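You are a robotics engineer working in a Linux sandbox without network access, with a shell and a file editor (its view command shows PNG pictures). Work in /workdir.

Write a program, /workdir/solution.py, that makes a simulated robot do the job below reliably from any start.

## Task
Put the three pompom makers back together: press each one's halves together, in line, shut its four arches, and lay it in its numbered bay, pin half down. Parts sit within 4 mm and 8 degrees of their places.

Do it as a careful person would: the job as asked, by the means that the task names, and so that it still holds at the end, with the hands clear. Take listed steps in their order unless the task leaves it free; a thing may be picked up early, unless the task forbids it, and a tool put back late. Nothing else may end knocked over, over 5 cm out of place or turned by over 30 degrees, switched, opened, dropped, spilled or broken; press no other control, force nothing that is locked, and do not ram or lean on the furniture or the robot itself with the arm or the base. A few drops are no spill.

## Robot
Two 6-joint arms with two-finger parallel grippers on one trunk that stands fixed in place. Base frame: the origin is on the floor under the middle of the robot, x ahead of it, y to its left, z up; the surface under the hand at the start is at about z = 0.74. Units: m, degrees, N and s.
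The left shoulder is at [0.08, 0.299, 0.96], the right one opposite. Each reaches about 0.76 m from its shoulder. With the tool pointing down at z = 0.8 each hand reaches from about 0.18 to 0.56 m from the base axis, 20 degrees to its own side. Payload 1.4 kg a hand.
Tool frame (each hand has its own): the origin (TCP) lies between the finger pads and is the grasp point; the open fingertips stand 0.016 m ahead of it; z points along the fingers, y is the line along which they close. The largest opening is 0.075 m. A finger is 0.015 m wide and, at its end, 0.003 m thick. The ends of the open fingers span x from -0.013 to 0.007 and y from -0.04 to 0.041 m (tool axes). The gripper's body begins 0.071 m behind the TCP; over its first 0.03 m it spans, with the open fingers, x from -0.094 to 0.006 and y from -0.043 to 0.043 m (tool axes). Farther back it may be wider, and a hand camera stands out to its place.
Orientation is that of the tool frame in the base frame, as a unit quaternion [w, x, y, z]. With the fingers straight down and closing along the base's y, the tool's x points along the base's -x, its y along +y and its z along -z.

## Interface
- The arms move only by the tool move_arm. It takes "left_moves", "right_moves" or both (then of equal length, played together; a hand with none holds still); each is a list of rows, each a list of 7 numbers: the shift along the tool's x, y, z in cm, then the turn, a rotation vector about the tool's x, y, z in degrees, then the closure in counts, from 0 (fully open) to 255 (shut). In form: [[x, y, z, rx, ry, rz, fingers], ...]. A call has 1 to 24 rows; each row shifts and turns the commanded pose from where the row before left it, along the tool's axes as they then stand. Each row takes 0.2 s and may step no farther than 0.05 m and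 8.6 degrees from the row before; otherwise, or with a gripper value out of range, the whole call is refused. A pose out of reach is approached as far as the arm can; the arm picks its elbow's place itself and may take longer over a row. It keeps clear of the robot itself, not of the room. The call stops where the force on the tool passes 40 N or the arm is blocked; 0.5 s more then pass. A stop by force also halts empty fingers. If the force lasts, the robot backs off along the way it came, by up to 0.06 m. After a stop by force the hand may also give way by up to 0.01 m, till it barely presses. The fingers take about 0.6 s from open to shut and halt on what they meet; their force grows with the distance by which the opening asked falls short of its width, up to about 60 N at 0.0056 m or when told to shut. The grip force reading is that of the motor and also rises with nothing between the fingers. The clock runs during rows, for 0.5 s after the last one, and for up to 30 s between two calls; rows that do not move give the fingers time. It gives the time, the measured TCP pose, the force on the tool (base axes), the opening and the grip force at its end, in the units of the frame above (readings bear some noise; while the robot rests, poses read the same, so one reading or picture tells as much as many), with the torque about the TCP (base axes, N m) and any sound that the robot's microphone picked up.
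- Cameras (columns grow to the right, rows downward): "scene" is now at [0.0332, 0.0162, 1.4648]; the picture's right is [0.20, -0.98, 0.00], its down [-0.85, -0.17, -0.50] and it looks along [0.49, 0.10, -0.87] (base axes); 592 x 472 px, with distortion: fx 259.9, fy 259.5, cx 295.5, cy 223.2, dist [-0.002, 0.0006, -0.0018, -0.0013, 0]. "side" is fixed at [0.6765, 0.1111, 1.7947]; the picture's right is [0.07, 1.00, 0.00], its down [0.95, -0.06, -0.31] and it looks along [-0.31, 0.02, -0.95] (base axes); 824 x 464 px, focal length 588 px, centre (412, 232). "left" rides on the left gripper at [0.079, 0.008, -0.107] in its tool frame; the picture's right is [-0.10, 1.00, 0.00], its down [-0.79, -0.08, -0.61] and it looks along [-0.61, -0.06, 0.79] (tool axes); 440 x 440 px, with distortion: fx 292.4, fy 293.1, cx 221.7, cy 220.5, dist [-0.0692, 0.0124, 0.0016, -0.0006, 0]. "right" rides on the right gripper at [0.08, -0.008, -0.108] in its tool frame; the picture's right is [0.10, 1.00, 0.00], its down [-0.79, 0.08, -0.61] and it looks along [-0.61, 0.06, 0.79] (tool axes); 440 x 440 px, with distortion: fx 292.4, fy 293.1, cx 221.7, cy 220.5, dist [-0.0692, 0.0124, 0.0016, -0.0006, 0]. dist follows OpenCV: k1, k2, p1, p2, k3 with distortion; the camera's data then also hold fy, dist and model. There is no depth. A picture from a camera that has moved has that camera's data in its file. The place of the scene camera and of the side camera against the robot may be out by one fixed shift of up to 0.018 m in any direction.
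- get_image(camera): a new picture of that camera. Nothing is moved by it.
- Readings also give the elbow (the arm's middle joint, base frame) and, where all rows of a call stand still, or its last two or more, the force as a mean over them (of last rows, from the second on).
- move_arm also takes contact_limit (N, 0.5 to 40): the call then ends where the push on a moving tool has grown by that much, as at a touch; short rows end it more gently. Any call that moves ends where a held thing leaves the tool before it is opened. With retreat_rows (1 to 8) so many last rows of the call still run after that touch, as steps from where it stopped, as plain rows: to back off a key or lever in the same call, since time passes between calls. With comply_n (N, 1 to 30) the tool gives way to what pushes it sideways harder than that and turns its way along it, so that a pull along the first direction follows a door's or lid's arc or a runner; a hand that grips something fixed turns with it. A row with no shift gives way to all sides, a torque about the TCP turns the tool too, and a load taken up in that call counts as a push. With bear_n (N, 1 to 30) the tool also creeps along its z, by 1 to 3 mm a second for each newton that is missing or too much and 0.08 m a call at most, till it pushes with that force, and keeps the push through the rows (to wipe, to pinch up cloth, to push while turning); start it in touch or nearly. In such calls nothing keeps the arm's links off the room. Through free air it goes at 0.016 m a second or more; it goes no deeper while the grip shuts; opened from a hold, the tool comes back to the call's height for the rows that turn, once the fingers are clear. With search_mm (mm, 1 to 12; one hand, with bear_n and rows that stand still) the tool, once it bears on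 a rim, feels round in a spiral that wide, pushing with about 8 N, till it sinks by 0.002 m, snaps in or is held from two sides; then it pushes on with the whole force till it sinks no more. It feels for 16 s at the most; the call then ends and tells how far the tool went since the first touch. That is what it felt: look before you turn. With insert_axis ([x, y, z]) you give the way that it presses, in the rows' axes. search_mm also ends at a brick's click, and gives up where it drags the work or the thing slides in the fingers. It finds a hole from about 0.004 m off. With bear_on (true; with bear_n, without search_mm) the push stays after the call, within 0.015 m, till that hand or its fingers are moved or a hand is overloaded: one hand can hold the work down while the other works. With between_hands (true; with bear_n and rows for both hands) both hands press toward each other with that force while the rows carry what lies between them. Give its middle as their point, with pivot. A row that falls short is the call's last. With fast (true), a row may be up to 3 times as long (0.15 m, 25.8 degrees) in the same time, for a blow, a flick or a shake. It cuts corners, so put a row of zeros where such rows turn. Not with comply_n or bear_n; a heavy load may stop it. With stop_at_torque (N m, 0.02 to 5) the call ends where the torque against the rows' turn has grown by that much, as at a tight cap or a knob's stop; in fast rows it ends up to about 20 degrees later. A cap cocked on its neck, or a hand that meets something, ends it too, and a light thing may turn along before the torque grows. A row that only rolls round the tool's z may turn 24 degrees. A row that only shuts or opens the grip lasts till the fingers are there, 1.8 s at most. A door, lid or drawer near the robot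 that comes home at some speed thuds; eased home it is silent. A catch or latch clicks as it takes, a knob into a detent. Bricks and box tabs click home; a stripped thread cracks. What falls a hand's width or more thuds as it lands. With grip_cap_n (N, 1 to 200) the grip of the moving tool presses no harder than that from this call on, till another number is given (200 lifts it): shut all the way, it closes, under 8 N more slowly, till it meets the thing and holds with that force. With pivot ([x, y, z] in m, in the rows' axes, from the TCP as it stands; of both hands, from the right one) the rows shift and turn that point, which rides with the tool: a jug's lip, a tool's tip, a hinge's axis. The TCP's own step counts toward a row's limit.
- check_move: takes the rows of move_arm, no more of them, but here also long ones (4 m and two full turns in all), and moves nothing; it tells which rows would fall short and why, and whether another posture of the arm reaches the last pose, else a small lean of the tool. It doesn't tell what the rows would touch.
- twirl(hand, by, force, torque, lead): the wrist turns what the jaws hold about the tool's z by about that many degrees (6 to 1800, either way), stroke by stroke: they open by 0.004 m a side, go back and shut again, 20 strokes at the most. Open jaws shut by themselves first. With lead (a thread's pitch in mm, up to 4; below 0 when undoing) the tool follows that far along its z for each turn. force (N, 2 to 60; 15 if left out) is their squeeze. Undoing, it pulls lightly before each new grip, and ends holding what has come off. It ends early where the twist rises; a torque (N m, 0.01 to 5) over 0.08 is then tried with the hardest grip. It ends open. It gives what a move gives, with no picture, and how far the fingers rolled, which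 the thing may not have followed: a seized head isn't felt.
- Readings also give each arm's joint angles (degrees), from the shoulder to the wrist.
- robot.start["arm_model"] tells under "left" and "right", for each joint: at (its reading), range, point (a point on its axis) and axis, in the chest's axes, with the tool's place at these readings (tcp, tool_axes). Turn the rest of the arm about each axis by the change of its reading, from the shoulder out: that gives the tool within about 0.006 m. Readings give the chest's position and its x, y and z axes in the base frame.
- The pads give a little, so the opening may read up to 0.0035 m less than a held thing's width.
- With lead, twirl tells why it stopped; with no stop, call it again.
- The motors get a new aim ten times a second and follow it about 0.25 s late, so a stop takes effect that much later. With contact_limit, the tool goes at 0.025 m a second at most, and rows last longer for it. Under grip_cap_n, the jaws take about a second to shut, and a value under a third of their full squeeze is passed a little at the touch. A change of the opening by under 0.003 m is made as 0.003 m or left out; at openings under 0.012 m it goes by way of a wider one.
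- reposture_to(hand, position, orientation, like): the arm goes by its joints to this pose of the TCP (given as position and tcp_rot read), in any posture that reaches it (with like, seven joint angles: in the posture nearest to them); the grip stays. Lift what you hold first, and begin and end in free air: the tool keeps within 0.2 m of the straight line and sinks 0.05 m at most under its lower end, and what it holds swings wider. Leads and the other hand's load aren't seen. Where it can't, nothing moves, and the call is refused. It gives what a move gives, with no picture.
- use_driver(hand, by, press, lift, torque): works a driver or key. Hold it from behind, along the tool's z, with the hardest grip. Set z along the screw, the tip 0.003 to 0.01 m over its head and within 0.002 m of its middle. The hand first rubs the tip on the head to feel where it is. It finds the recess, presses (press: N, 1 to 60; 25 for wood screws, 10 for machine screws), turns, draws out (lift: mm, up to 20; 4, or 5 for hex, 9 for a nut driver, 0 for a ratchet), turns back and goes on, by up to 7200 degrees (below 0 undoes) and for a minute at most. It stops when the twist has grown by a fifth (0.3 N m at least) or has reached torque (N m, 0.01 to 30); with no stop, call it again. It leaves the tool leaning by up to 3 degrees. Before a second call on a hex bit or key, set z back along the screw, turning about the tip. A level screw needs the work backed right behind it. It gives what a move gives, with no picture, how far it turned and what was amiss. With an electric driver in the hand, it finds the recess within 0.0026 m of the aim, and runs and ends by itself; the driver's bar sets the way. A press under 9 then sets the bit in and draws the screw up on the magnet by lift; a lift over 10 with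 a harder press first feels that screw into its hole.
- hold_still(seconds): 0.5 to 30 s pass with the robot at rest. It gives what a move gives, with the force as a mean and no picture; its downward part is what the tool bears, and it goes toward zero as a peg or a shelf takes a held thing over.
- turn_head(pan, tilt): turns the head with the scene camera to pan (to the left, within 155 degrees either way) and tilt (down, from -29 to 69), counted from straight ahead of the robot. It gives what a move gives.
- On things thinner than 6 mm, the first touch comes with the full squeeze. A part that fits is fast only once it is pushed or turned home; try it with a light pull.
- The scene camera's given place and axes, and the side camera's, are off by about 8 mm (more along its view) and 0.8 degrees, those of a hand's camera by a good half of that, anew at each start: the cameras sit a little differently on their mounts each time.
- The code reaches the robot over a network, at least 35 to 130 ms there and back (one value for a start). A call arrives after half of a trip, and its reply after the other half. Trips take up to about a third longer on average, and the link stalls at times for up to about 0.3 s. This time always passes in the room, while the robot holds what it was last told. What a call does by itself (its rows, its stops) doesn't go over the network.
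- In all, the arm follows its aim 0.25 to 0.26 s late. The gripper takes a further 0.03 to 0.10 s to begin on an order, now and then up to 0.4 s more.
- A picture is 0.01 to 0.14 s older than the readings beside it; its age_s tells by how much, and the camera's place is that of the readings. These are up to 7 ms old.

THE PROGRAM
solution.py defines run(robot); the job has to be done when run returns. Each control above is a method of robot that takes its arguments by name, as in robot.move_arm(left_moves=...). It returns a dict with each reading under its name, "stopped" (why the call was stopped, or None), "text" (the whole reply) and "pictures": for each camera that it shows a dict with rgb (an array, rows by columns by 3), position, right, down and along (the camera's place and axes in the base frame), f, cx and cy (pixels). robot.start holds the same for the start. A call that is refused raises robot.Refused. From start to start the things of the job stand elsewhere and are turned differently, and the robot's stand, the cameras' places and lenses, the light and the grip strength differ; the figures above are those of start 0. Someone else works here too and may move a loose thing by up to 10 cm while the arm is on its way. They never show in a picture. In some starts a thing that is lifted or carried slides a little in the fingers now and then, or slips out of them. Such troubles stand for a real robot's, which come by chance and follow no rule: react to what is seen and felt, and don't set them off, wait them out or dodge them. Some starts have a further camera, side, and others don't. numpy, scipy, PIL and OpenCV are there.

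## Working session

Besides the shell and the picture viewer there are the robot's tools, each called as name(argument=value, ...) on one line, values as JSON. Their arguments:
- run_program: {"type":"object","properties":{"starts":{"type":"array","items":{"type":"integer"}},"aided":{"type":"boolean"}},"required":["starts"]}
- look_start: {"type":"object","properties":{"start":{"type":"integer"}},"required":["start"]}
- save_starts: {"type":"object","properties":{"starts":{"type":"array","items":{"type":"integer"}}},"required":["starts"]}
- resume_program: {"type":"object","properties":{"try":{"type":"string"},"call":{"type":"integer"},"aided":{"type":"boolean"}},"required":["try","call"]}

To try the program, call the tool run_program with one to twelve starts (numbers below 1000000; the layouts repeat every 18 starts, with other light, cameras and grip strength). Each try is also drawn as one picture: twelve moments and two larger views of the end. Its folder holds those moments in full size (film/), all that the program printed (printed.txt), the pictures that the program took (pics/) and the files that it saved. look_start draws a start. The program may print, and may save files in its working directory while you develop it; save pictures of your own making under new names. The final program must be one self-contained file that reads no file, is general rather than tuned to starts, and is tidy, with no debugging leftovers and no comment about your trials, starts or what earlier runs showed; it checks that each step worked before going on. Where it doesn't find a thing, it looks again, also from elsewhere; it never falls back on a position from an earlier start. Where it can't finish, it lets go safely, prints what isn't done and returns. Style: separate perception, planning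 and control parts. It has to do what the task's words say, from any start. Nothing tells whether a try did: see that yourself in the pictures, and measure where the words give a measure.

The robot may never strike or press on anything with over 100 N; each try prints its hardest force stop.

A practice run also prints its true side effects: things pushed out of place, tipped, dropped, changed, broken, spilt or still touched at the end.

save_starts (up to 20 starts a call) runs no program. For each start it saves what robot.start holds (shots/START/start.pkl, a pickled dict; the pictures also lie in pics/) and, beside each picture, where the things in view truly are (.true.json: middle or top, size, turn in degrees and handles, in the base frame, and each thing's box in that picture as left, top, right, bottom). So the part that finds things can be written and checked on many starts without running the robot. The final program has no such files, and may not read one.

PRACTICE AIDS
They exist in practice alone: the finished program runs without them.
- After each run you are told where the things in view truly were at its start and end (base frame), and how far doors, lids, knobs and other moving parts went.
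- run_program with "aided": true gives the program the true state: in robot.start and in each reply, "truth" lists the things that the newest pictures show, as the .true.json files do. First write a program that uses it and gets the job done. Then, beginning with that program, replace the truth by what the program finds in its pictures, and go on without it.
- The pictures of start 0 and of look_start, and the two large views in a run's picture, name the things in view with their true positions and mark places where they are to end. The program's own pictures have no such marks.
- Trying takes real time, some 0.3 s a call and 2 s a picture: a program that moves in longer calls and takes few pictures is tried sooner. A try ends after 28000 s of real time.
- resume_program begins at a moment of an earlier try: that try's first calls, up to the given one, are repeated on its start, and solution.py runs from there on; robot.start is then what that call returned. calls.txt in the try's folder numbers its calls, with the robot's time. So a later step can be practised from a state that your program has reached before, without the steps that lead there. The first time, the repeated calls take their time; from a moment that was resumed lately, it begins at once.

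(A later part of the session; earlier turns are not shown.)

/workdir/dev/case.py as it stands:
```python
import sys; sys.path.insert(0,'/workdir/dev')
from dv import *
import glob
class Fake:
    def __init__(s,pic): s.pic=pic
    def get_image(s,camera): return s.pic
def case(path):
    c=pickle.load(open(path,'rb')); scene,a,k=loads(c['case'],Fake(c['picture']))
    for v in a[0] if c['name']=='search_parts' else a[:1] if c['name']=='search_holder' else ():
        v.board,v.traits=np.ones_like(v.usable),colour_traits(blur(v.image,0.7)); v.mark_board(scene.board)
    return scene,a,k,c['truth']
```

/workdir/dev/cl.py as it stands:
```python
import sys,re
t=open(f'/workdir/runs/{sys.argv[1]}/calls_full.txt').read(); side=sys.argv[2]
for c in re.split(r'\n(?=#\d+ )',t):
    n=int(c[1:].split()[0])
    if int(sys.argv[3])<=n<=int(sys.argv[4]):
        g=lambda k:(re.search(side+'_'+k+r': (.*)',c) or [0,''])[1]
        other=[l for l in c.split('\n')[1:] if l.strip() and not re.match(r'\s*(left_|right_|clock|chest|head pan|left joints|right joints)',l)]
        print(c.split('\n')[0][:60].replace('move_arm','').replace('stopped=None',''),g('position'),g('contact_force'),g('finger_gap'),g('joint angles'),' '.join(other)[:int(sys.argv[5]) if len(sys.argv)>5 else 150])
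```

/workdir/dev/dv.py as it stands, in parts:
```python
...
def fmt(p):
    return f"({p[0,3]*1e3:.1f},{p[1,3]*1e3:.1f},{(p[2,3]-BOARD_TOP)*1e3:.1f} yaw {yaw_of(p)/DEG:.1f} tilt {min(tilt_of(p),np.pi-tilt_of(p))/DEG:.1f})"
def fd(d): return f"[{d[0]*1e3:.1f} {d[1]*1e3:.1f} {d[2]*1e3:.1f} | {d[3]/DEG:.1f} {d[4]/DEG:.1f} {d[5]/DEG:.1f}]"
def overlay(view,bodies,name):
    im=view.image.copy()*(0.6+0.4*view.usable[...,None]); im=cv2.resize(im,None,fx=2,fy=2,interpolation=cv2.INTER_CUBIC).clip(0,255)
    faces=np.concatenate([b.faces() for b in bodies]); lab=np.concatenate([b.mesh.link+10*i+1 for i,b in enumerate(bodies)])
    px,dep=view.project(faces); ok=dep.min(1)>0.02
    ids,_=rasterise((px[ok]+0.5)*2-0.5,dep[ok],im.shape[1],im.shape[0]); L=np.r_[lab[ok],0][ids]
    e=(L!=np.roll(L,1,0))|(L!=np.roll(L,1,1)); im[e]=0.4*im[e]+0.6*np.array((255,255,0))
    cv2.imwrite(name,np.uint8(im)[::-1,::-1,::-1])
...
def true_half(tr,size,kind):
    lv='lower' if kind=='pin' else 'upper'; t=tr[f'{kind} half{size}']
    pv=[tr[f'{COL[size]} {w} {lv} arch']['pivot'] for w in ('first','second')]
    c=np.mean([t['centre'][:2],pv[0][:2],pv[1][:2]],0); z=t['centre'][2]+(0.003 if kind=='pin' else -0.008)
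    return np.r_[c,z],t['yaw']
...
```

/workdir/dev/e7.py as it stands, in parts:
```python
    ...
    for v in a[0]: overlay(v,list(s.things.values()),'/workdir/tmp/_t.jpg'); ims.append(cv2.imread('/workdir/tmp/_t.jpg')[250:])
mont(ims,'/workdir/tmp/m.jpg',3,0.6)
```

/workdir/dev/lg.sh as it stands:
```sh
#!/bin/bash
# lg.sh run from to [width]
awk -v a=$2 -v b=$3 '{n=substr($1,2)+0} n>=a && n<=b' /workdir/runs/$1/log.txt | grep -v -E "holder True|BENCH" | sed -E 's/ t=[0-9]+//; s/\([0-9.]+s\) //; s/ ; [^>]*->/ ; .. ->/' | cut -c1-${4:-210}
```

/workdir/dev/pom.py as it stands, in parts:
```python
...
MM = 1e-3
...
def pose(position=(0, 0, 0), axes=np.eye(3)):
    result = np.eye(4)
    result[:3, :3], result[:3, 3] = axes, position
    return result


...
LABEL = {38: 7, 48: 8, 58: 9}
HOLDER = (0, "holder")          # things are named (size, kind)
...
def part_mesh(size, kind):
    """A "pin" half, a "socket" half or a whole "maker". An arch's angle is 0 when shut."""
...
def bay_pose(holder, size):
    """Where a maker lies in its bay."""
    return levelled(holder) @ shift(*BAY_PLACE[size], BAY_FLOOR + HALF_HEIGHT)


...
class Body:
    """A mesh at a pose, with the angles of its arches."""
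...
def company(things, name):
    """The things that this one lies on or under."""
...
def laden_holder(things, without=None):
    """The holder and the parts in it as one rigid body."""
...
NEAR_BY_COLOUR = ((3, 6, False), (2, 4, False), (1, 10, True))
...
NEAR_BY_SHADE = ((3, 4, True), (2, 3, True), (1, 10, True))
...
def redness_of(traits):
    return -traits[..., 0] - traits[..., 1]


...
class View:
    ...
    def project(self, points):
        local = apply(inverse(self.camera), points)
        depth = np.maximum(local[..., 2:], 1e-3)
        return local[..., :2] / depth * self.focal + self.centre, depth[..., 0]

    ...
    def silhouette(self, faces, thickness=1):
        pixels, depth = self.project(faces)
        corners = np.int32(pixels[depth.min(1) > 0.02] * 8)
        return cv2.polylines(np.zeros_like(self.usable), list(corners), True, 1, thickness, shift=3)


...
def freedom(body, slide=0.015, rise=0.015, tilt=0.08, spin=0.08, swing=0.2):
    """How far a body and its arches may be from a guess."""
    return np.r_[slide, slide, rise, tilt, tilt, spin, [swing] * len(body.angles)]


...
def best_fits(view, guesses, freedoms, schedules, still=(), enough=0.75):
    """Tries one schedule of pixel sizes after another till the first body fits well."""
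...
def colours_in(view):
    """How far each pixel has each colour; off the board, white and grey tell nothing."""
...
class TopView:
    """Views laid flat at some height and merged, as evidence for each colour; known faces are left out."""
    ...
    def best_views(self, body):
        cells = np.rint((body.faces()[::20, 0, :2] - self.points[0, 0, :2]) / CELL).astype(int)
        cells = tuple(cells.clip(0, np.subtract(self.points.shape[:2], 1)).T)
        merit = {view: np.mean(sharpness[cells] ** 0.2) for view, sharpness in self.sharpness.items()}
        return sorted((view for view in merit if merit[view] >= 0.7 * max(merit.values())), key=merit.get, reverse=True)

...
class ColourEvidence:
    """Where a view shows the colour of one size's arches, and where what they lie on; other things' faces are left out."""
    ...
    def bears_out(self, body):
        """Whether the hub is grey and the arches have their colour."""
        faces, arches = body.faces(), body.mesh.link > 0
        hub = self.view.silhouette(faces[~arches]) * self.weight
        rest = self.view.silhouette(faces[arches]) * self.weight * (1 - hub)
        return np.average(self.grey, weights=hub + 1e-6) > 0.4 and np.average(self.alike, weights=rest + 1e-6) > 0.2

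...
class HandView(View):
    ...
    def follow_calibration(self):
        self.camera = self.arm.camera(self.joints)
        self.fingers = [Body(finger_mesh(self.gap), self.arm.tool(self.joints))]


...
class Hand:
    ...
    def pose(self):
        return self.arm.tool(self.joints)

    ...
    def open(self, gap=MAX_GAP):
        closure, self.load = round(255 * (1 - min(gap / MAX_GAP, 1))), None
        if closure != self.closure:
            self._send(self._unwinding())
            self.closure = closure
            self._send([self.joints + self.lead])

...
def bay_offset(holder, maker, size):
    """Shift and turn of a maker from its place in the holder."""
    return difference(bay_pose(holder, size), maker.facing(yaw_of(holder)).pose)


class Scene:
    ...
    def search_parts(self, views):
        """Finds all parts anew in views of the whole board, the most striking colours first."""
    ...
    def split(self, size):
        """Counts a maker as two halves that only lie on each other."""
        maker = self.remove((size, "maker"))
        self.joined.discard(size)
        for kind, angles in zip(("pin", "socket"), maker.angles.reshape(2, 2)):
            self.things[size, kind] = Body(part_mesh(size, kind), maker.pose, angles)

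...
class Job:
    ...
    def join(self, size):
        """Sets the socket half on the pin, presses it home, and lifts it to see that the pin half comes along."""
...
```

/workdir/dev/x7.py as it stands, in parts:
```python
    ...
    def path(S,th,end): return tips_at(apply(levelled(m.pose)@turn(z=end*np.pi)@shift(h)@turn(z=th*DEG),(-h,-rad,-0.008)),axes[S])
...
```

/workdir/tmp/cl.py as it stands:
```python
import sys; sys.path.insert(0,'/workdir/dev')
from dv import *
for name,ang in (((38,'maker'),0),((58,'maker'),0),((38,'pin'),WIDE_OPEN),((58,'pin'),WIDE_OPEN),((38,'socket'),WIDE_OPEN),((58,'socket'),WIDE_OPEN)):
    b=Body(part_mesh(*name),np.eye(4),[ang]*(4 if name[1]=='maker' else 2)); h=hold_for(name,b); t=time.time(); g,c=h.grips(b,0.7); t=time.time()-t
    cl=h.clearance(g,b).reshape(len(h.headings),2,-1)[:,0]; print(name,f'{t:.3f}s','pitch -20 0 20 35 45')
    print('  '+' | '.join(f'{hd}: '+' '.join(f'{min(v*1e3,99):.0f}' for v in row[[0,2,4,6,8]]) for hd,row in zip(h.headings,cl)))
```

View /workdir/runs/030_start143/o181.jpg

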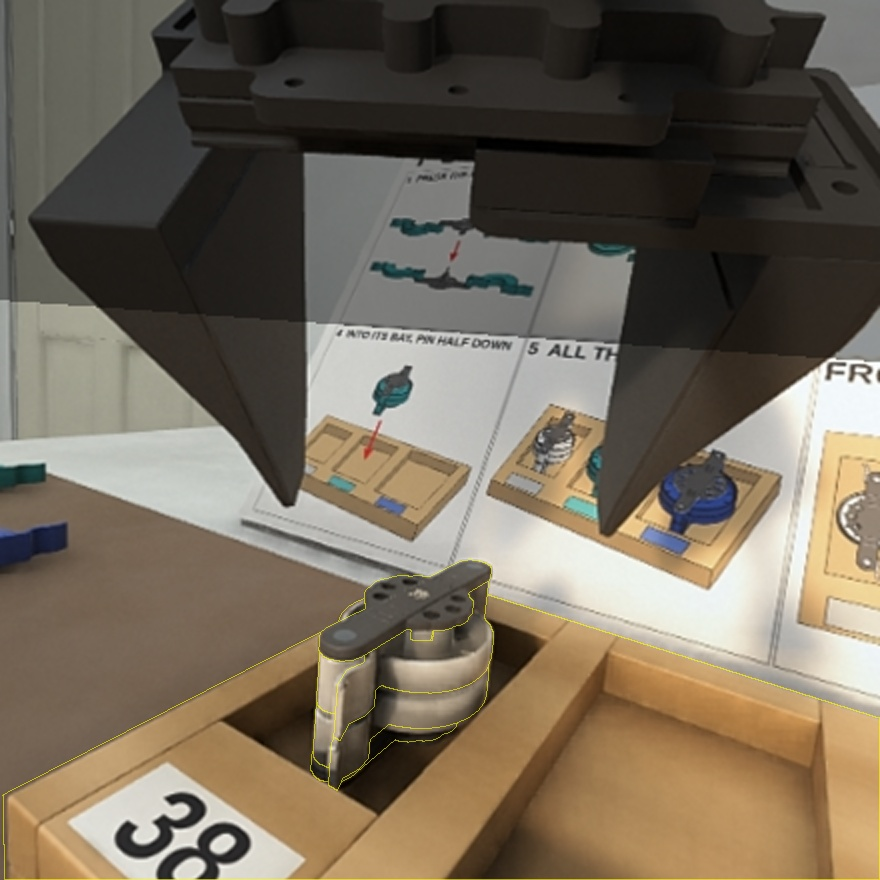

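```bash
cd /workdir; ls runs/030_start155/pics | sed -n '1,3p'; ls runs/030_start155/pics | grep -E "^(16[5-9]|17[0-3])" | tr '\n' ' '; python dev/cl.py 030_start155 right 163 173 170; python dev/cl.py 030_start149 left 191 201 170; sed -n '/^class Rec/,/^def /p' dev/dv.py | head -40
```

```text
000_left.json
000_left.png
000_right.json
168_right.json 168_right.png 170_right.json 170_right.png #163  {'right_moves': 1}  [0.5828, -0.1967, 0.8087] [-10.6, -3.0, -0.9] 0.058 [10.8, 60.1, 0.0, 53.1, 48.3, 87.4, -5.9] 
#164  {'right_moves': 1}  [0.5839, -0.1971, 0.8095] [-4.5, -0.3, -0.5] 0.058 [10.8, 60.2, 0.0, 52.8, 48.3, 87.5, -5.9] 
#165  {'right_moves': 1}  [0.584, -0.1964, 0.8095] [0.5, 0.3, 0.5] 0.058 [10.9, 60.1, 0.0, 52.8, 48.2, 87.4, -5.9] 
#166  {'right_moves': 1}  [0.5841, -0.1969, 0.8093] [-2.9, -0.8, 0.1] 0.058 [10.8, 60.2, 0.0, 52.8, 48.2, 87.5, -5.9] 
#167 get_image {'camera': 'right'}      
#168  {'right_moves': 12}  [0.5846, -0.1963, 0.7942] [-0.1, 0.1, 4.6] 0.058 [10.9, 60.9, 0.0, 54.9, 45.0, 87.5, -5.9] 
#169  {'right_moves': 3}  [0.585, -0.1969, 0.7947] [2.1, 0.5, 3.4] 0.058 [10.8, 60.8, 0.0, 54.9, 45.0, 87.4, -5.9] 
#170  {'right_moves': 1}  [0.5852, -0.1971, 0.7949] [-0.9, -0.3, 0.5] 0.0729 [10.8, 60.8, 0.0, 54.9, 45.0, 87.4, -5.9] 
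#171  {'right_moves': 6}  [0.5828, -0.1971, 0.8373] [-1.9, -0.4, -2.2] 0.0729 [10.8, 59.1, 0.0, 48.4, 54.1, 87.5, -5.9] 
#172  {'right_moves': 1}  [0.5828, -0.197, 0.8374] [-0.2, -1.4, -1.8] 0.0729 [10.8, 59.1, 0.0, 48.4, 54.0, 87.5, -5.9] 
#173 get_image {'camera': 'right'}      
#191  {'left_moves': 1}  [0.4872, 0.0784, 0.8121] [5.3, -3.1, -0.6] 0.0382 [25.0, 51.7, 0.0, 67.8, 48.6, 89.3, 25.0] 
#192  {'left_moves': 1}  [0.4877, 0.0777, 0.8132] [-2.8, 2.3, -1.1] 0.0382 [25.0, 51.6, 0.0, 67.7, 48.5, 89.2, 24.9] 
#193  {'left_moves': 1}  [0.4902, 0.0762, 0.8135] [1.0, -0.3, -0.5] 0.0382 [25.0, 51.6, 0.0, 67.6, 48.0, 89.2, 25.0] 
#194  {'left_moves': 1}  [0.4898, 0.0764, 0.8139] [6.2, -3.3, -1.8] 0.0382 [25.0, 51.6, 0.0, 67.6, 48.2, 89.2, 25.0] 
#195 get_image {'camera': 'left'}      
#196  {'left_moves': 12}  [0.4904, 0.0755, 0.798] [0.0, 1.6, 4.6] 0.0382 [25.1, 52.7, 0.0, 69.3, 44.9, 89.2, 25.1] 
#197  {'left_moves': 3}  [0.4901, 0.0756, 0.7993] [-2.1, 1.6, 1.9] 0.0382 [25.1, 52.6, 0.0, 69.3, 45.1, 89.2, 25.1] 
#198  {'left_moves': 1}  [0.49, 0.0756, 0.7972] [0.8, -0.7, 0.4] 0.0532 [25.1, 52.6, 0.0, 69.7, 44.6, 89.2, 25.1] 
#199  {'left_moves': 6}  [0.489, 0.0759, 0.848] [8.8, -3.9, -0.5] 0.0532 [25.1, 49.3, 0.0, 64.0, 53.9, 89.2, 25.0] 
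#200  {'left_moves': 1}  [0.4894, 0.0757, 0.8489] [4.2, -1.0, -0.1] 0.075 [25.1, 49.2, 0.0, 64.0, 53.8, 89.2, 25.1] 
#201 get_image {'camera': 'left'}      
class Rec:
    def __init__(s,robot,verbose=False):
        s._r=robot; s.start=robot.start; s.Refused=robot.Refused; s.n=0; s.last=robot.start; s.truth={}; s.f=open('calls_full.txt','w'); s.note(robot.start)
    def note(s,rep):
        if isinstance(rep,dict):
            for t in rep.get('truth',None) or []:
                k=t['name']+(str(int(round(t['size'][0]*1000-31))) if 'half' in t['name'] else '')
                s.truth[k]=t
    def __getattr__(s,name):
        f=getattr(s._r,name)
        def call(**kw):
            rep=f(**kw); s.n+=1; s.note(rep)
            if name!='get_image': s.last=rep
            else: s.picture=rep
            o={k:(len(v) if k.endswith('moves') else v) for k,v in kw.items()}
            txt=rep.get('text','')
            s.f.write(f"#{s.n} {name} {o} stopped={rep.get('stopped')}\n   {txt if name!='get_image' else ''}\n"); s.f.flush()
            if rep.get('stopped'): print('  !! call',s.n,'stopped:',rep['stopped'])
            return rep
        return call
def fmt(p):
```

```bash
cd /workdir; python - <<'EOF'
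import cv2,numpy as np,glob
ims=[]
for d,side,ns in (('030_start155','right',('167','168','170','173')),('030_start149','left',('195','196','198','201'))):
    row=[]
    fs=sorted(glob.glob(f'runs/{d}/pics/*_{side}.png'))
    print([f.split('/')[-1] for f in fs if abs(int(f.split('/')[-1].split('_')[0])-int(ns[1]))<12])
EOF
head -c 600 runs/030_start155/pics/168_right.json; echo; sed -n '166,174p' runs/030_start155/calls.txt | cut -c1-150
```

```text
['164_right.png', '168_right.png', '170_right.png', '178_right.png']
['188_left.png', '190_left.png', '201_left.png']
{"position": [0.3044, 0.1091, 0.9492], "right": [0.7295, 0.6826, -0.0419], "down": [0.4074, -0.3846, 0.8284], "along": [0.5493, -0.6214, -0.5587], "f": 292.4, "cx": 221.7, "cy": 220.5, "fy": 293.1, "dist": [-0.0692, 0.0124, 0.0016, -0.0006, 0], "model": "radial", "age_s": 0.078}
166 322.4 s move_arm
167 322.5 s get_image
168 328.2 s move_arm
169 329.4 s move_arm
170 330.9 s move_arm
171 332.8 s move_arm
172 333.6 s move_arm
173 333.8 s get_image
174 336.0 s move_arm
```

```bash
cd /workdir; cat > dev/e13.py <<'EOF'
import glob,re,sys,collections,numpy as np
R=collections.defaultdict(list)
for d in sorted(sum((glob.glob('/workdir/runs/'+p) for p in sys.argv[1:]),[])):
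    try: L=open(d+'/log.txt').read().split('\n'); C=open(d+'/calls_full.txt').read()
    except OSError: continue
    calls={int(m[1]):m[2] for m in re.finditer(r'(?ms)^#(\d+) (.*?)(?=^#\d+ |\Z)',C)}
    def pos(n,side):
        while side+'_position' not in calls[n]: n-=1
        return np.array(eval(re.search(side+r'_position: (\[.*?\])',calls[n])[1]))*1e3
    for l in L:
        m=re.search(r'ROUTE m\d+ .*(left|right) cost \S+ pitch (\d+)',l)
        if m: side,pitch=m[1],int(m[2])
        m=re.search(r'^#(\d+).* over \(.*rel \[(.*?)\|.*true bay \[(.*?)\]',l)
        if m: n0=int(m[1]); est,tru=np.array(m[2].split(),float),np.array(m[3].split(),float)
        m=re.search(r'^#(\d+).* lowered \(.*(\[.*\])',l)
        if m: n1=int(m[1]); F=eval(m[2])
        m=re.search(r'SEATED (\d+) (FAILED )?\S+ \[(.*?)\|.*bay \[(.*?)\] \S+ tt(\d+)',l)
        if m:
            mv=pos(n1,side)-pos(n0,side); R[int(m[1])].append((est[2]+mv[2],tru[2]+mv[2],est[1]+mv[1],F[2],pitch,d[-3:],int(m[5])>4))
for z in (38,48,58):
    print(z,'; '.join(f"{'BAD ' if b else ''}{e:.1f}/{t:.1f} y{y:.1f} F{F:.0f} p{p}" for e,t,y,F,p,s,b in sorted(R[z],reverse=True)))
EOF
python dev/e13.py '02[7-9]*' '030*'
```

```text
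38 BAD 3.0/3.1 y-1.4 F5 p0; 2.6/1.0 y0.5 F4 p28; 2.0/-0.2 y1.2 F6 p20; 2.0/0.8 y-1.5 F5 p20; 1.8/0.8 y1.9 F2 p40; 1.8/1.0 y0.8 F4 p35; 1.1/0.2 y1.1 F3 p45; 0.9/0.3 y-0.2 F5 p45; 0.8/0.9 y-0.7 F4 p35; 0.8/-0.3 y-0.6 F4 p28; 0.7/0.3 y1.3 F3 p40; 0.7/-0.2 y0.6 F4 p45; 0.6/0.5 y0.8 F4 p10; 0.5/-0.3 y-0.6 F4 p28; 0.4/0.2 y-0.9 F2 p40; 0.3/-0.3 y0.4 F6 p20; 0.3/0.7 y1.4 F4 p40; 0.1/0.3 y-0.8 F2 p35; -0.2/-2.0 y-0.1 F5 p35
48 2.3/1.7 y1.1 F1 p20; 1.2/0.3 y-0.3 F3 p35; 1.1/0.4 y1.8 F2 p35; 1.0/0.3 y-1.9 F3 p40; 0.9/0.2 y-0.5 F3 p35; 0.8/0.7 y0.7 F4 p40; 0.7/0.0 y0.4 F2 p40; 0.6/-0.4 y-0.4 F4 p20; 0.5/-0.1 y-0.5 F6 p28; 0.4/0.8 y0.6 F3 p20; 0.4/0.3 y0.7 F4 p28; 0.3/-1.0 y-1.0 F5 p35; 0.3/0.4 y1.5 F2 p20; 0.2/-0.5 y-0.8 F5 p40; 0.0/-0.2 y1.0 F5 p20; -0.1/-0.9 y0.2 F2 p35; -0.2/-0.5 y0.3 F3 p10; -0.3/-0.3 y0.2 F3 p40
58 BAD 3.7/3.9 y0.8 F5 p20; 1.8/1.5 y1.5 F2 p45; 1.5/1.0 y-0.3 F3 p20; 1.4/0.7 y-1.1 F3 p35; 1.3/0.7 y-1.4 F2 p45; 1.1/0.1 y1.1 F3 p35; 1.0/0.3 y-0.6 F3 p20; 0.8/-0.1 y-1.4 F4 p20; 0.8/-0.2 y1.2 F2 p40; 0.7/-0.1 y-0.1 F4 p35; 0.6/0.5 y0.3 F3 p35; 0.5/0.8 y-0.2 F4 p20; 0.5/-0.1 y-0.9 F3 p28; 0.3/-0.6 y0.6 F4 p40; 0.3/0.3 y1.1 F2 p35; 0.3/0.7 y0.9 F4 p20; 0.2/0.0 y-0.5 F5 p20; 0.1/-0.1 y1.0 F4 p28; 0.0/0.3 y-0.1 F4 p20
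```

```bash
cd /workdir/dev; cat > /tmp/q.py <<'EOF'
import sys; sys.path.insert(0,'/workdir/dev')
from case import *
import pom
s,(views,),k,tr=case('/workdir/runs/030_start143/c199_search_parts.pkl')
name=(38,'maker'); holder=s.things[HOLDER]; known=holder.faces()[np.isin(holder.mesh.material,list(LABEL.values()))]
for v in views: v.follow_calibration()
top=TopView(views,s.board,0.026,known); guess=s.things[name]; still=[laden_holder(s.things,name)]
print(fmt(guess.pose),fd(bay_offset(holder.pose,guess,38)),company(s.things,name))
ims=[]
for view in top.best_views(guess)[:3]:
    for g in (guess,Body(guess.mesh,bay_pose(holder.pose,38),np.zeros(4))):
        for sch in (NEAR_BY_SHADE,NEAR_BY_COLOUR):
            fit,=best_fits(view,[g],[freedom(g,slide=3*MM,rise=2*MM,tilt=0.03,spin=0.05,swing=0.02)],[sch],still,0.86)
            ev=ColourEvidence(view,38,known); body=fit.body
            faces,arches=body.faces(),body.mesh.link>0; hub=view.silhouette(faces[~arches])*ev.weight; rest=view.silhouette(faces[arches])*ev.weight*(1-hub)
            print(views.index(view),round(fit.agreement,2),fd(bay_offset(holder.pose,fit.body,38)),np.average(ev.grey,weights=hub+1e-6).round(2),np.average(ev.alike,weights=rest+1e-6).round(2))
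    overlay(view,[fit.body,holder],'/tmp/t.jpg'); im=cv2.imread('/tmp/t.jpg'); c=(view.project(fit.body.pose[:3,3][None])[0][0]*2).astype(int).clip(130,750); ims.append(cv2.resize(im[c[1]-130:c[1]+130,c[0]-130:c[0]+130],None,fx=1.6,fy=1.6))
cv2.imwrite('/workdir/tmp/m.jpg',np.hstack(ims))
EOF
OMP_NUM_THREADS=1 python /tmp/q.py
```

```text
(643.7,-51.8,22.9 yaw -0.8 tilt 1.5) [5.1 3.1 0.4 | 1.3 -0.8 -1.3] [(0, 'holder')]
3 0.88 [4.7 3.4 -0.3 | 0.8 0.3 -1.2] 0.04 0.23
3 0.88 [4.7 3.4 -0.4 | 0.8 0.4 -1.2] 0.04 0.23
3 0.89 [3.1 2.6 1.1 | -0.3 0.6 -1.2] 0.04 0.23
3 0.88 [3.1 2.6 1.0 | -0.4 0.7 -1.2] 0.04 0.24
1 0.88 [5.0 1.5 -0.1 | 0.4 -0.5 -0.2] 0.3 0.31
1 0.88 [4.7 1.5 -0.2 | 0.5 -0.6 -0.2] 0.3 0.3
1 0.88 [3.4 1.6 1.2 | -0.2 -0.1 -0.4] 0.29 0.3
1 0.88 [3.3 1.6 1.2 | -0.3 -0.1 -0.4] 0.29 0.3
```

View /workdir/tmp/m.jpg

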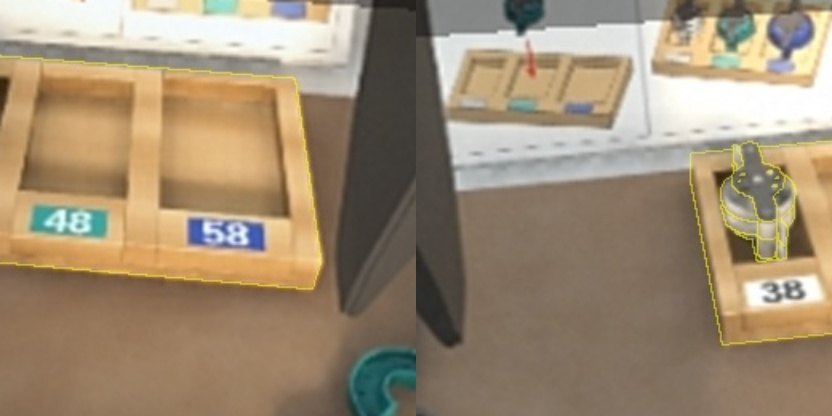

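```bash
cd /workdir/dev; sed -n 1,110p ../src/2_fit.py; cat >> /tmp/q.py <<'EOF'
rows=[]
for i in (3,1):
    v=views[i]; C=colours_in(v); c=v.project(guess.pose[:3,3][None])[0][0].astype(int).clip(60,380); sl=np.s_[c[1]-60:c[1]+60,c[0]-60:c[0]+60]
    g=lambda a: np.repeat(np.uint8(255*np.clip(a[sl],0,1))[...,None],3,2)
    im=v.image[sl]; im=np.uint8(255*(im/im.max())) if im.dtype!=np.uint8 else im
    rows.append(np.hstack([im[...,::-1],g(C['plain']),g(C['table']),g(v.board),g(v.traits[...,0]+v.traits[...,1]),g(0.5+v.traits[...,2]/2)]))
cv2.imwrite('/workdir/tmp/m.jpg',cv2.resize(np.vstack(rows),None,fx=1.8,fy=1.8))
EOF
OMP_NUM_THREADS=1 python /tmp/q.py >/dev/null
```

```text
# =============================================================================================
# Perception: fitting shapes to a picture
# =============================================================================================

OPPONENT = np.float32([[0.33, 0.33, 0.33], [1, 0, -1], [-0.5, 1, -0.5]])

# Schedules of a fit, stage by stage: pixel size, iterations, and whether light and shade count beside colour.
NEAR_BY_COLOUR = ((3, 6, False), (2, 4, False), (1, 10, True))
WIDE_BY_COLOUR = ((6, 6, False),) + NEAR_BY_COLOUR
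FAR_BY_COLOUR = ((10, 6, False),) + WIDE_BY_COLOUR
NEAR_BY_SHADE = ((3, 4, True), (2, 3, True), (1, 10, True))
WIDE_BY_SHADE = ((6, 6, True), (3, 6, True), (2, 4, True), (1, 10, True))


def blur(image, sigma):
    return cv2.GaussianBlur(image, (0, 0), sigma)


def colour_traits(rgb):
    """Greenness, blueness and lightness; a change of light shifts them alike for all colours."""
    log = np.log(rgb + 8)
    return np.stack([log[..., 1] - log[..., 0], log[..., 2] - log[..., 1], log.mean(-1)], -1)


def redness_of(traits):
    return -traits[..., 0] - traits[..., 1]


def filled_in(image, known, reach):
    """The image as carried over from its known pixels to all others."""
    known = known[..., None]
    return ((blur(image * known, reach) + 0.003 * blur(image * known, 10) + 1e-6 * image.mean((0, 1)))
            / (blur(known, reach) + 0.003 * blur(known, 10) + 1e-6)[..., None])


def camera_pose(picture):
    u, _, v = np.linalg.svd(np.array([picture["right"], picture["down"], picture["along"]], float).T)
    return pose(picture["position"], u @ v)


class View:
    """An undistorted picture with its camera and the pixels that are of use."""

    def __init__(self, picture, camera):
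        self.camera = camera
        self.focal = np.array([picture["f"], picture.get("fy", picture["f"])])
        self.centre = np.array([picture["cx"], picture["cy"]])
        lens = np.array([[self.focal[0], 0, self.centre[0]], [0, self.focal[1], self.centre[1]], [0, 0, 1]])
        self.size = np.array(picture["rgb"].shape[1::-1])
        maps = cv2.initUndistortRectifyMap(lens, np.array(picture.get("dist", [0] * 5), float), None, lens,
                                           tuple(self.size), cv2.CV_32FC1)
        self.image = cv2.remap(np.float32(picture["rgb"]), *maps, cv2.INTER_CUBIC, None, cv2.BORDER_REPLICATE).clip(0, 255)
        self.usable = cv2.remap(np.ones(self.image.shape[:2], np.float32), *maps, cv2.INTER_NEAREST)
        self.fingers, self.clear_of_fingers = [], np.ones_like(self.usable)
        self.board, self.traits = np.ones_like(self.usable), colour_traits(blur(self.image, 0.7))

    def project(self, points):
        local = apply(inverse(self.camera), points)
        depth = np.maximum(local[..., 2:], 1e-3)
        return local[..., :2] / depth * self.focal + self.centre, depth[..., 0]

    def hide(self, corners, mask=None):
        """Leaves out whatever lies behind the convex solid with these corners."""
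        steps = np.linspace(0, 1, 6)[:, None, None, None]
        pixels, depth = self.project((corners[:, None] * steps + corners * (1 - steps)).reshape(-1, 3))
        if (depth > 0.015).sum() > 2:
            cv2.fillConvexPoly(self.usable if mask is None else mask, cv2.convexHull(np.int32(pixels[depth > 0.015])), 0)

    def mark_board(self, board):
        """Finds the pixels behind which the board lies, and takes all colours against the bare board nearby."""
        pixels = np.dstack(np.meshgrid(*map(np.arange, self.size)))
        rays = np.dstack([(pixels - self.centre) / self.focal, np.ones(pixels.shape[:2])]) @ self.camera[:3, :3].T
        ground = self.camera[:3, 3] + rays * (BOARD_TOP - self.camera[2, 3]) / np.minimum(rays[..., 2:], -1e-3)
        inner = on_board(board, ground, 0.03) & (self.usable * self.clear_of_fingers > 0)
        if inner.sum() < 1000:
            return
        self.traits -= np.median(self.traits[inner], 0)
        redness = redness_of(self.traits)
        brown = np.uint8(on_board(board, ground, -0.03) & (redness > -0.16) & (cv2.dilate(redness, np.ones((7, 7))) < 0.2))
        _, patches = cv2.connectedComponents(cv2.morphologyEx(brown, cv2.MORPH_OPEN, np.ones((3, 3))))
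        brown = np.isin(patches, patches[inner]) & (patches > 0)
        if brown.any():
            self.board = cv2.fillConvexPoly(np.zeros_like(self.usable), cv2.convexHull(cv2.findNonZero(np.uint8(brown))), 1)
            bare = np.float32(brown & (np.abs(self.traits) < (0.1, 0.08, 0.7)).all(2))
            self.traits -= blur(self.traits * bare[..., None], 20) / (blur(bare, 20) + 0.02)[..., None]

    def silhouette(self, faces, thickness=1):
        pixels, depth = self.project(faces)
        corners = np.int32(pixels[depth.min(1) > 0.02] * 8)
        return cv2.polylines(np.zeros_like(self.usable), list(corners), True, 1, thickness, shift=3)


def rasterise(pixels, depth, width, height):
    """Index of the nearest triangle (-1 for none) and its inverse depth at each pixel."""
    def spans(first, count):
        return np.arange(count.sum()) - np.repeat(np.cumsum(count) - count - first, count)

    def safe(divisor):
        return np.where(np.abs(divisor) < 1e-9, 1e-9, divisor)

    def whole(values, limit):
        return np.clip(np.ceil(values), 0, limit).astype(int)

    top = whole(pixels[..., 1].min(1), height)
    rows = whole(pixels[..., 1].max(1), height) - top
    face, y = np.repeat(np.arange(len(pixels)), rows), spans(top, rows)
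    a = pixels[face]
    b = np.roll(a, 1, 1)
    along = (y[:, None] - a[..., 1]) / safe(b[..., 1] - a[..., 1])
```

View /workdir/tmp/m.jpg

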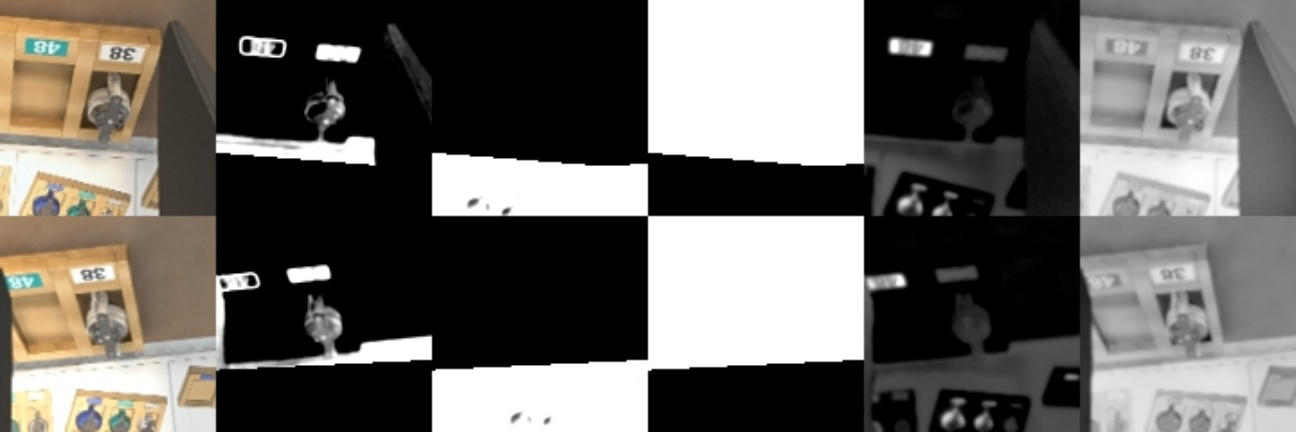

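```bash
cd /workdir/dev; cat > t7.py <<'EOF'
"""Agreement of a maker guessed in filled and empty bays, in survey views."""
from case import *
import glob,collections
R=collections.defaultdict(list)
for d in sorted(glob.glob('/workdir/runs/'+sys.argv[1])):
    fs=sorted(glob.glob(d+'/c*search_parts.pkl'))
    for f in fs[1:4:2]:
        s,(views,),k,tr=case(f); holder=s.things[HOLDER]; known=holder.faces()[np.isin(holder.mesh.material,list(LABEL.values()))]
        for v in views: v.follow_calibration()
        top=TopView(views,s.board,0.026,known)
        for size in SIZES:
            name=(size,'maker'); there=name in s.things and HOLDER in company(s.things,name)
            try: c,_=true_half(tr,size,'pin'); truly=np.linalg.norm(c[:2]-bay_pose(holder.pose,size)[:2,3])<0.03
            except KeyError: truly=False
            g=s.things[name] if there else Body(part_mesh(size,'maker'),bay_pose(holder.pose,size),np.zeros(4))
            still=[laden_holder(s.things,name)]; out=[]
            for view in top.best_views(g)[:2]:
                try: fit,=best_fits(view,[g],[freedom(g,slide=3*MM,rise=2*MM,tilt=0.03,spin=0.05,swing=0.02)],[NEAR_BY_SHADE,NEAR_BY_COLOUR],still,0.86)
                except Setback: continue
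                out.append((round(float(fit.agreement),2),ColourEvidence(view,size,known).bears_out(fit.body)))
            if out: R[size,bool(truly)].append((max(out)[0],any(o[1] for o in out)))
for k in sorted(R): print(k,' '.join(f"{a:.2f}{'+' if b else '-'}" for a,b in sorted(R[k])))
EOF
export OMP_NUM_THREADS=1; (python t7.py '029*' > ../tmp/a.txt 2>&1 & python t7.py '030*' > ../tmp/b.txt 2>&1; wait); cat ../tmp/a.txt ../tmp/b.txt
```

```text
(38, False) 0.80- 0.82- 0.84- 0.91- 0.92-
(38, True) 0.84+ 0.86+ 0.86+ 0.89+ 0.89+ 0.93+
(48, False) 0.83- 0.85- 0.85- 0.87- 0.89-
(48, True) 0.92+ 0.93+ 0.93+ 0.94+ 0.94+ 0.94+
(58, False) 0.80- 0.85- 0.85- 0.85- 0.86- 0.86- 0.87- 0.88- 0.89-
(58, True) 0.92+ 0.94+
(38, False) 0.69- 0.77- 0.84- 0.86- 0.90-
(38, True) 0.84+ 0.85+ 0.85+ 0.87+ 0.88- 0.89+ 0.90+
(48, False) 0.72- 0.83- 0.84- 0.84- 0.86- 0.88-
(48, True) 0.68+ 0.74+ 0.91+ 0.91+ 0.93+ 0.94+
(58, False) 0.78- 0.81- 0.83- 0.85- 0.85- 0.85- 0.86- 0.87-
(58, True) 0.91+ 0.92+ 0.93+ 0.94+
```

```bash
cd /workdir/dev; python - <<'EOF'
s=open('t7.py').read()
s=s.replace("out.append((round(float(fit.agreement),2),ColourEvidence(view,size,known).bears_out(fit.body)))","""w=view.silhouette(fit.body.faces()[fit.body.faces()[:,:,2].min(1)>BOARD_TOP+0.022])*view.usable*view.clear_of_fingers
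                out.append(round(float(np.average(-redness_of(view.traits),weights=w+1e-6)),2))""").replace("(max(out)[0],any(o[1] for o in out))","(max(out),min(out))").replace("""f"{a:.2f}{'+' if b else '-'}" """,'''f"{b:.2f}..{a:.2f}" ''')
open('t8.py','w').write(s)
EOF
export OMP_NUM_THREADS=1; (python t8.py '029*' > ../tmp/a.txt 2>&1 & python t8.py '030*' > ../tmp/b.txt 2>&1; wait); cat ../tmp/a.txt ../tmp/b.txt
```

```text
(38, False) -0.28..-0.26 -0.19..-0.19 -0.18..-0.18 -0.18..-0.16 -0.18..-0.16
(38, True) 0.23..0.24 0.23..0.24 0.24..0.24 0.24..0.25 0.25..0.25 0.25..0.26
(48, False) -0.24..-0.24 -0.20..-0.20 -0.19..-0.19 -0.17..-0.17 -0.16..-0.16
(48, True) 0.54..0.58 0.53..0.59 0.57..0.59 0.57..0.61 0.62..0.62 0.54..0.63
(58, False) -0.24..-0.22 -0.19..-0.19 -0.19..-0.18 -0.22..-0.17 -0.19..-0.17 -0.16..-0.16 -0.16..-0.16 -0.16..-0.16 -0.16..-0.15
(58, True) 0.58..0.64 0.64..0.68
(38, False) -0.19..-0.19 -0.19..-0.19 -0.19..-0.19 -0.17..-0.17 -0.18..-0.16
(38, True) 0.09..0.14 0.12..0.16 0.22..0.23 0.22..0.23 0.21..0.24 0.22..0.24 0.25..0.25
(48, False) -0.29..-0.29 -0.27..-0.24 -0.23..-0.19 -0.19..-0.19 -0.20..-0.18 -0.17..-0.16
(48, True) 0.53..0.55 0.52..0.56 0.56..0.61 0.61..0.61 0.61..0.61 0.61..0.63
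(58, False) -0.27..-0.25 -0.25..-0.25 -0.18..-0.18 -0.18..-0.17 -0.18..-0.17 -0.18..-0.17 -0.18..-0.16 -0.15..-0.15
(58, True) 0.58..0.62 0.64..0.65 0.67..0.71 0.75..0.75
```

```bash
cd /workdir; dev/lg.sh 030_start149 84 150 175 | grep -v over | cut -c1-175 | head -24; python dev/cl.py 030_start149 right 104 116 120
```

```text
#91  locate r m38 0.82[-0.6 0.2 0.8 | -0.2 0.3 0.2] -> (301.4,49.6,16.7 yaw 95.4 tilt 0.1) [172. 167. 166. 171.] lm1 chi 0.5/0.0 err [-16.96   3.59   0.71] 0 tt0
#91 JOINED 38 [-0.33  0.    1.    0.  ]
#92  shut r gap 0.0
#94  locate r m38 0.84[1.7 1.4 0.4 | 0.5 0.1 -0.0] -> (303.4,50.7,16.3 yaw -84.6 tilt 0.3) [168. 172. 171. 166.] lm1 chi 0.7/0.0 err [-14.95   4.73   0.29] 0 tt0
#95  shut l gap 0.0
#97  locate l m38 0.84[-5.9 -4.5 0.7 | -0.3 -0.3 -0.0] -> (299.4,47.0,16.1 yaw -84.7 tilt 0.3) [168. 172. 171. 166.] lm2 chi 0.4/0.5 err [-18.91   1.04   0.13] 0 tt0
#101  bear r 10 [1.3, 1.0, 9.6] (307.1,37.6,44.8 yaw 169.9 tilt 36.7) ''
#111  bear l 10 [1.3, -0.6, 8.9] (307.5,57.6,44.7 yaw 170.0 tilt 35.9) ''
#119  locate r m38 0.79[0.3 3.6 0.7 | 0.6 0.6 -0.6] -> (301.4,51.0,16.6 yaw -85.3 tilt 0.7) [20.  1. 21. -0.] lm1 chi 0.9/0.0 err [-17.61   1.96   0.58] 1 tt0
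#119  shut r gap 0.0
#121  locate r m38 0.81[-2.0 1.8 0.1 | 0.1 0.0 0.2] -> (299.7,52.7,16.5 yaw -85.1 tilt 0.7) [20.  0. 21. -0.] lm2 chi 0.9/0.7 err [-19.34   3.71   0.47] 1 tt0
#121  shut l gap 0.0
#123  locate l m38 0.84[0.7 -1.9 0.0 | -1.2 -0.7 -0.5] -> (300.1,51.1,16.2 yaw -85.6 tilt 0.5) [22. -1. 22. -0.] lm3 chi 0.8/0.4 err [-18.9    2.12   0.21] 0 tt0
#126  bear l 10 [0.1, -0.8, 8.6] (305.5,61.5,45.2 yaw 169.1 tilt 36.6) ''
#134  locate r m38 0.46[7.2 4.0 -8.3 | 3.4 -1.8 3.4] ; .. -> (303.6,52.9,15.4 yaw -83.1 tilt 0.8) [18.  2.  0.  0.] lm1 chi 0.9/0.0 err [-17.11   1.87  -0.61] 1 tt0
#134  shut r gap 0.0
#136  locate r m38 0.80[-2.0 1.2 -0.1 | -0.2 -0.2 0.3] -> (301.6,53.9,15.4 yaw -82.8 tilt 0.6) [18.  3.  0.  0.] lm2 chi 0.7/0.7 err [-19.1    2.94  -0.59] 1 tt0
#136  shut l gap 0.0
#138  locate l m38 0.84[0.1 -1.8 0.2 | -2.1 -0.5 -0.2] -> (300.9,52.3,15.6 yaw -82.9 tilt 1.3) [18. -1. -0. -0.] lm3 chi 1.8/0.2 err [-19.81   1.34  -0.35] 1 tt0
#143  bear l 10 [0.3, -1.5, 6.2] (306.7,64.5,45.1 yaw 171.3 tilt 36.2) ''
#104  {'left_moves': 22}  [0.3266, 0.0417, 0.7967] [1.1, 1.1, 7.1] 0.0 [36.5, 37.9, 0.0, 111.5, 7.1, 60.1, 59.7] 
#105  {'left_moves': 6}  [0.3263, 0.0417, 0.7967] [0.8, 1.1, 6.6] 0.0 [36.5, 37.8, 0.0, 111.6, 7.1, 60.1, 59.7] 
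#106  {'left_moves': 13}  [0.3263, 0.0416, 0.7967] [0.7, 0.7, 9.6] 0.0 [36.5, 37.8, 0.0, 111.6, 7.1, 60.1, 59.7] 
#107  {'right_moves': 8}  [0.3258, 0.0032, 0.845] [2.8, 3.1, -1.6] 0.0 [31.7, 28.2, 0.0, 113.2, 19.1, 57.9, 54.2] 
#108  {'left_moves': 4}  [0.3256, 0.003, 0.8447] [1.9, 2.0, -1.7] 0.0 [31.7, 28.2, 0.0, 113.3, 19.1, 58.0, 54.2] 
#109  {'left_moves': 1}  [0.3256, 0.003, 0.8447] [1.6, 1.9, -0.6] 0.0 [31.7, 28.2, 0.0, 113.3, 19.1, 58.0, 54.2] 
#110  {'left_moves': 6}  [0.3256, 0.0029, 0.8447] [3.0, 1.6, -0.9] 0.0 [31.6, 28.2, 0.0, 113.3, 19.1, 57.9, 54.2] 
#111  {'left_moves': 4}  [0.3256, 0.0028, 0.8447] [2.8, 1.1, -1.3] 0.0 [31.6, 28.2, 0.0, 113.3, 19.1, 57.9, 54.2] 
#112  {'right_moves': 3}  [0.3694, 0.0018, 0.8133] [-6.7, -1.7, 2.0] 0.0 [28.3, 39.4, 0.0, 102.5, 21.3, 56.9, 50.2] 
#113  {'right_moves': 5}  [0.3733, 0.0032, 0.77] [-4.3, -1.3, 1.5] 0.0 [28.2, 46.4, 0.0, 102.1, 14.8, 56.8, 50.0] 
#114  {'right_moves': 20}  [0.2886, 0.0267, 0.7702] [-3.0, -3.6, 2.0] 0.0 [37.9, 38.0, 0.0, 120.7, -0.5, 59.5, 61.1] 
#115  {'right_moves': 6}  [0.2913, 0.0262, 0.7693] [-5.6, -5.4, 4.5] 0.0 [37.2, 39.7, 0.0, 116.9, 5.1, 58.3, 60.2] 
#116  {'right_moves': 14}  [0.3269, 0.002, 0.8413] [-1.0, 0.6, -2.1] 0.0 [31.3, 28.9, 0.0, 113.3, 18.6, 57.5, 53.9] 
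```

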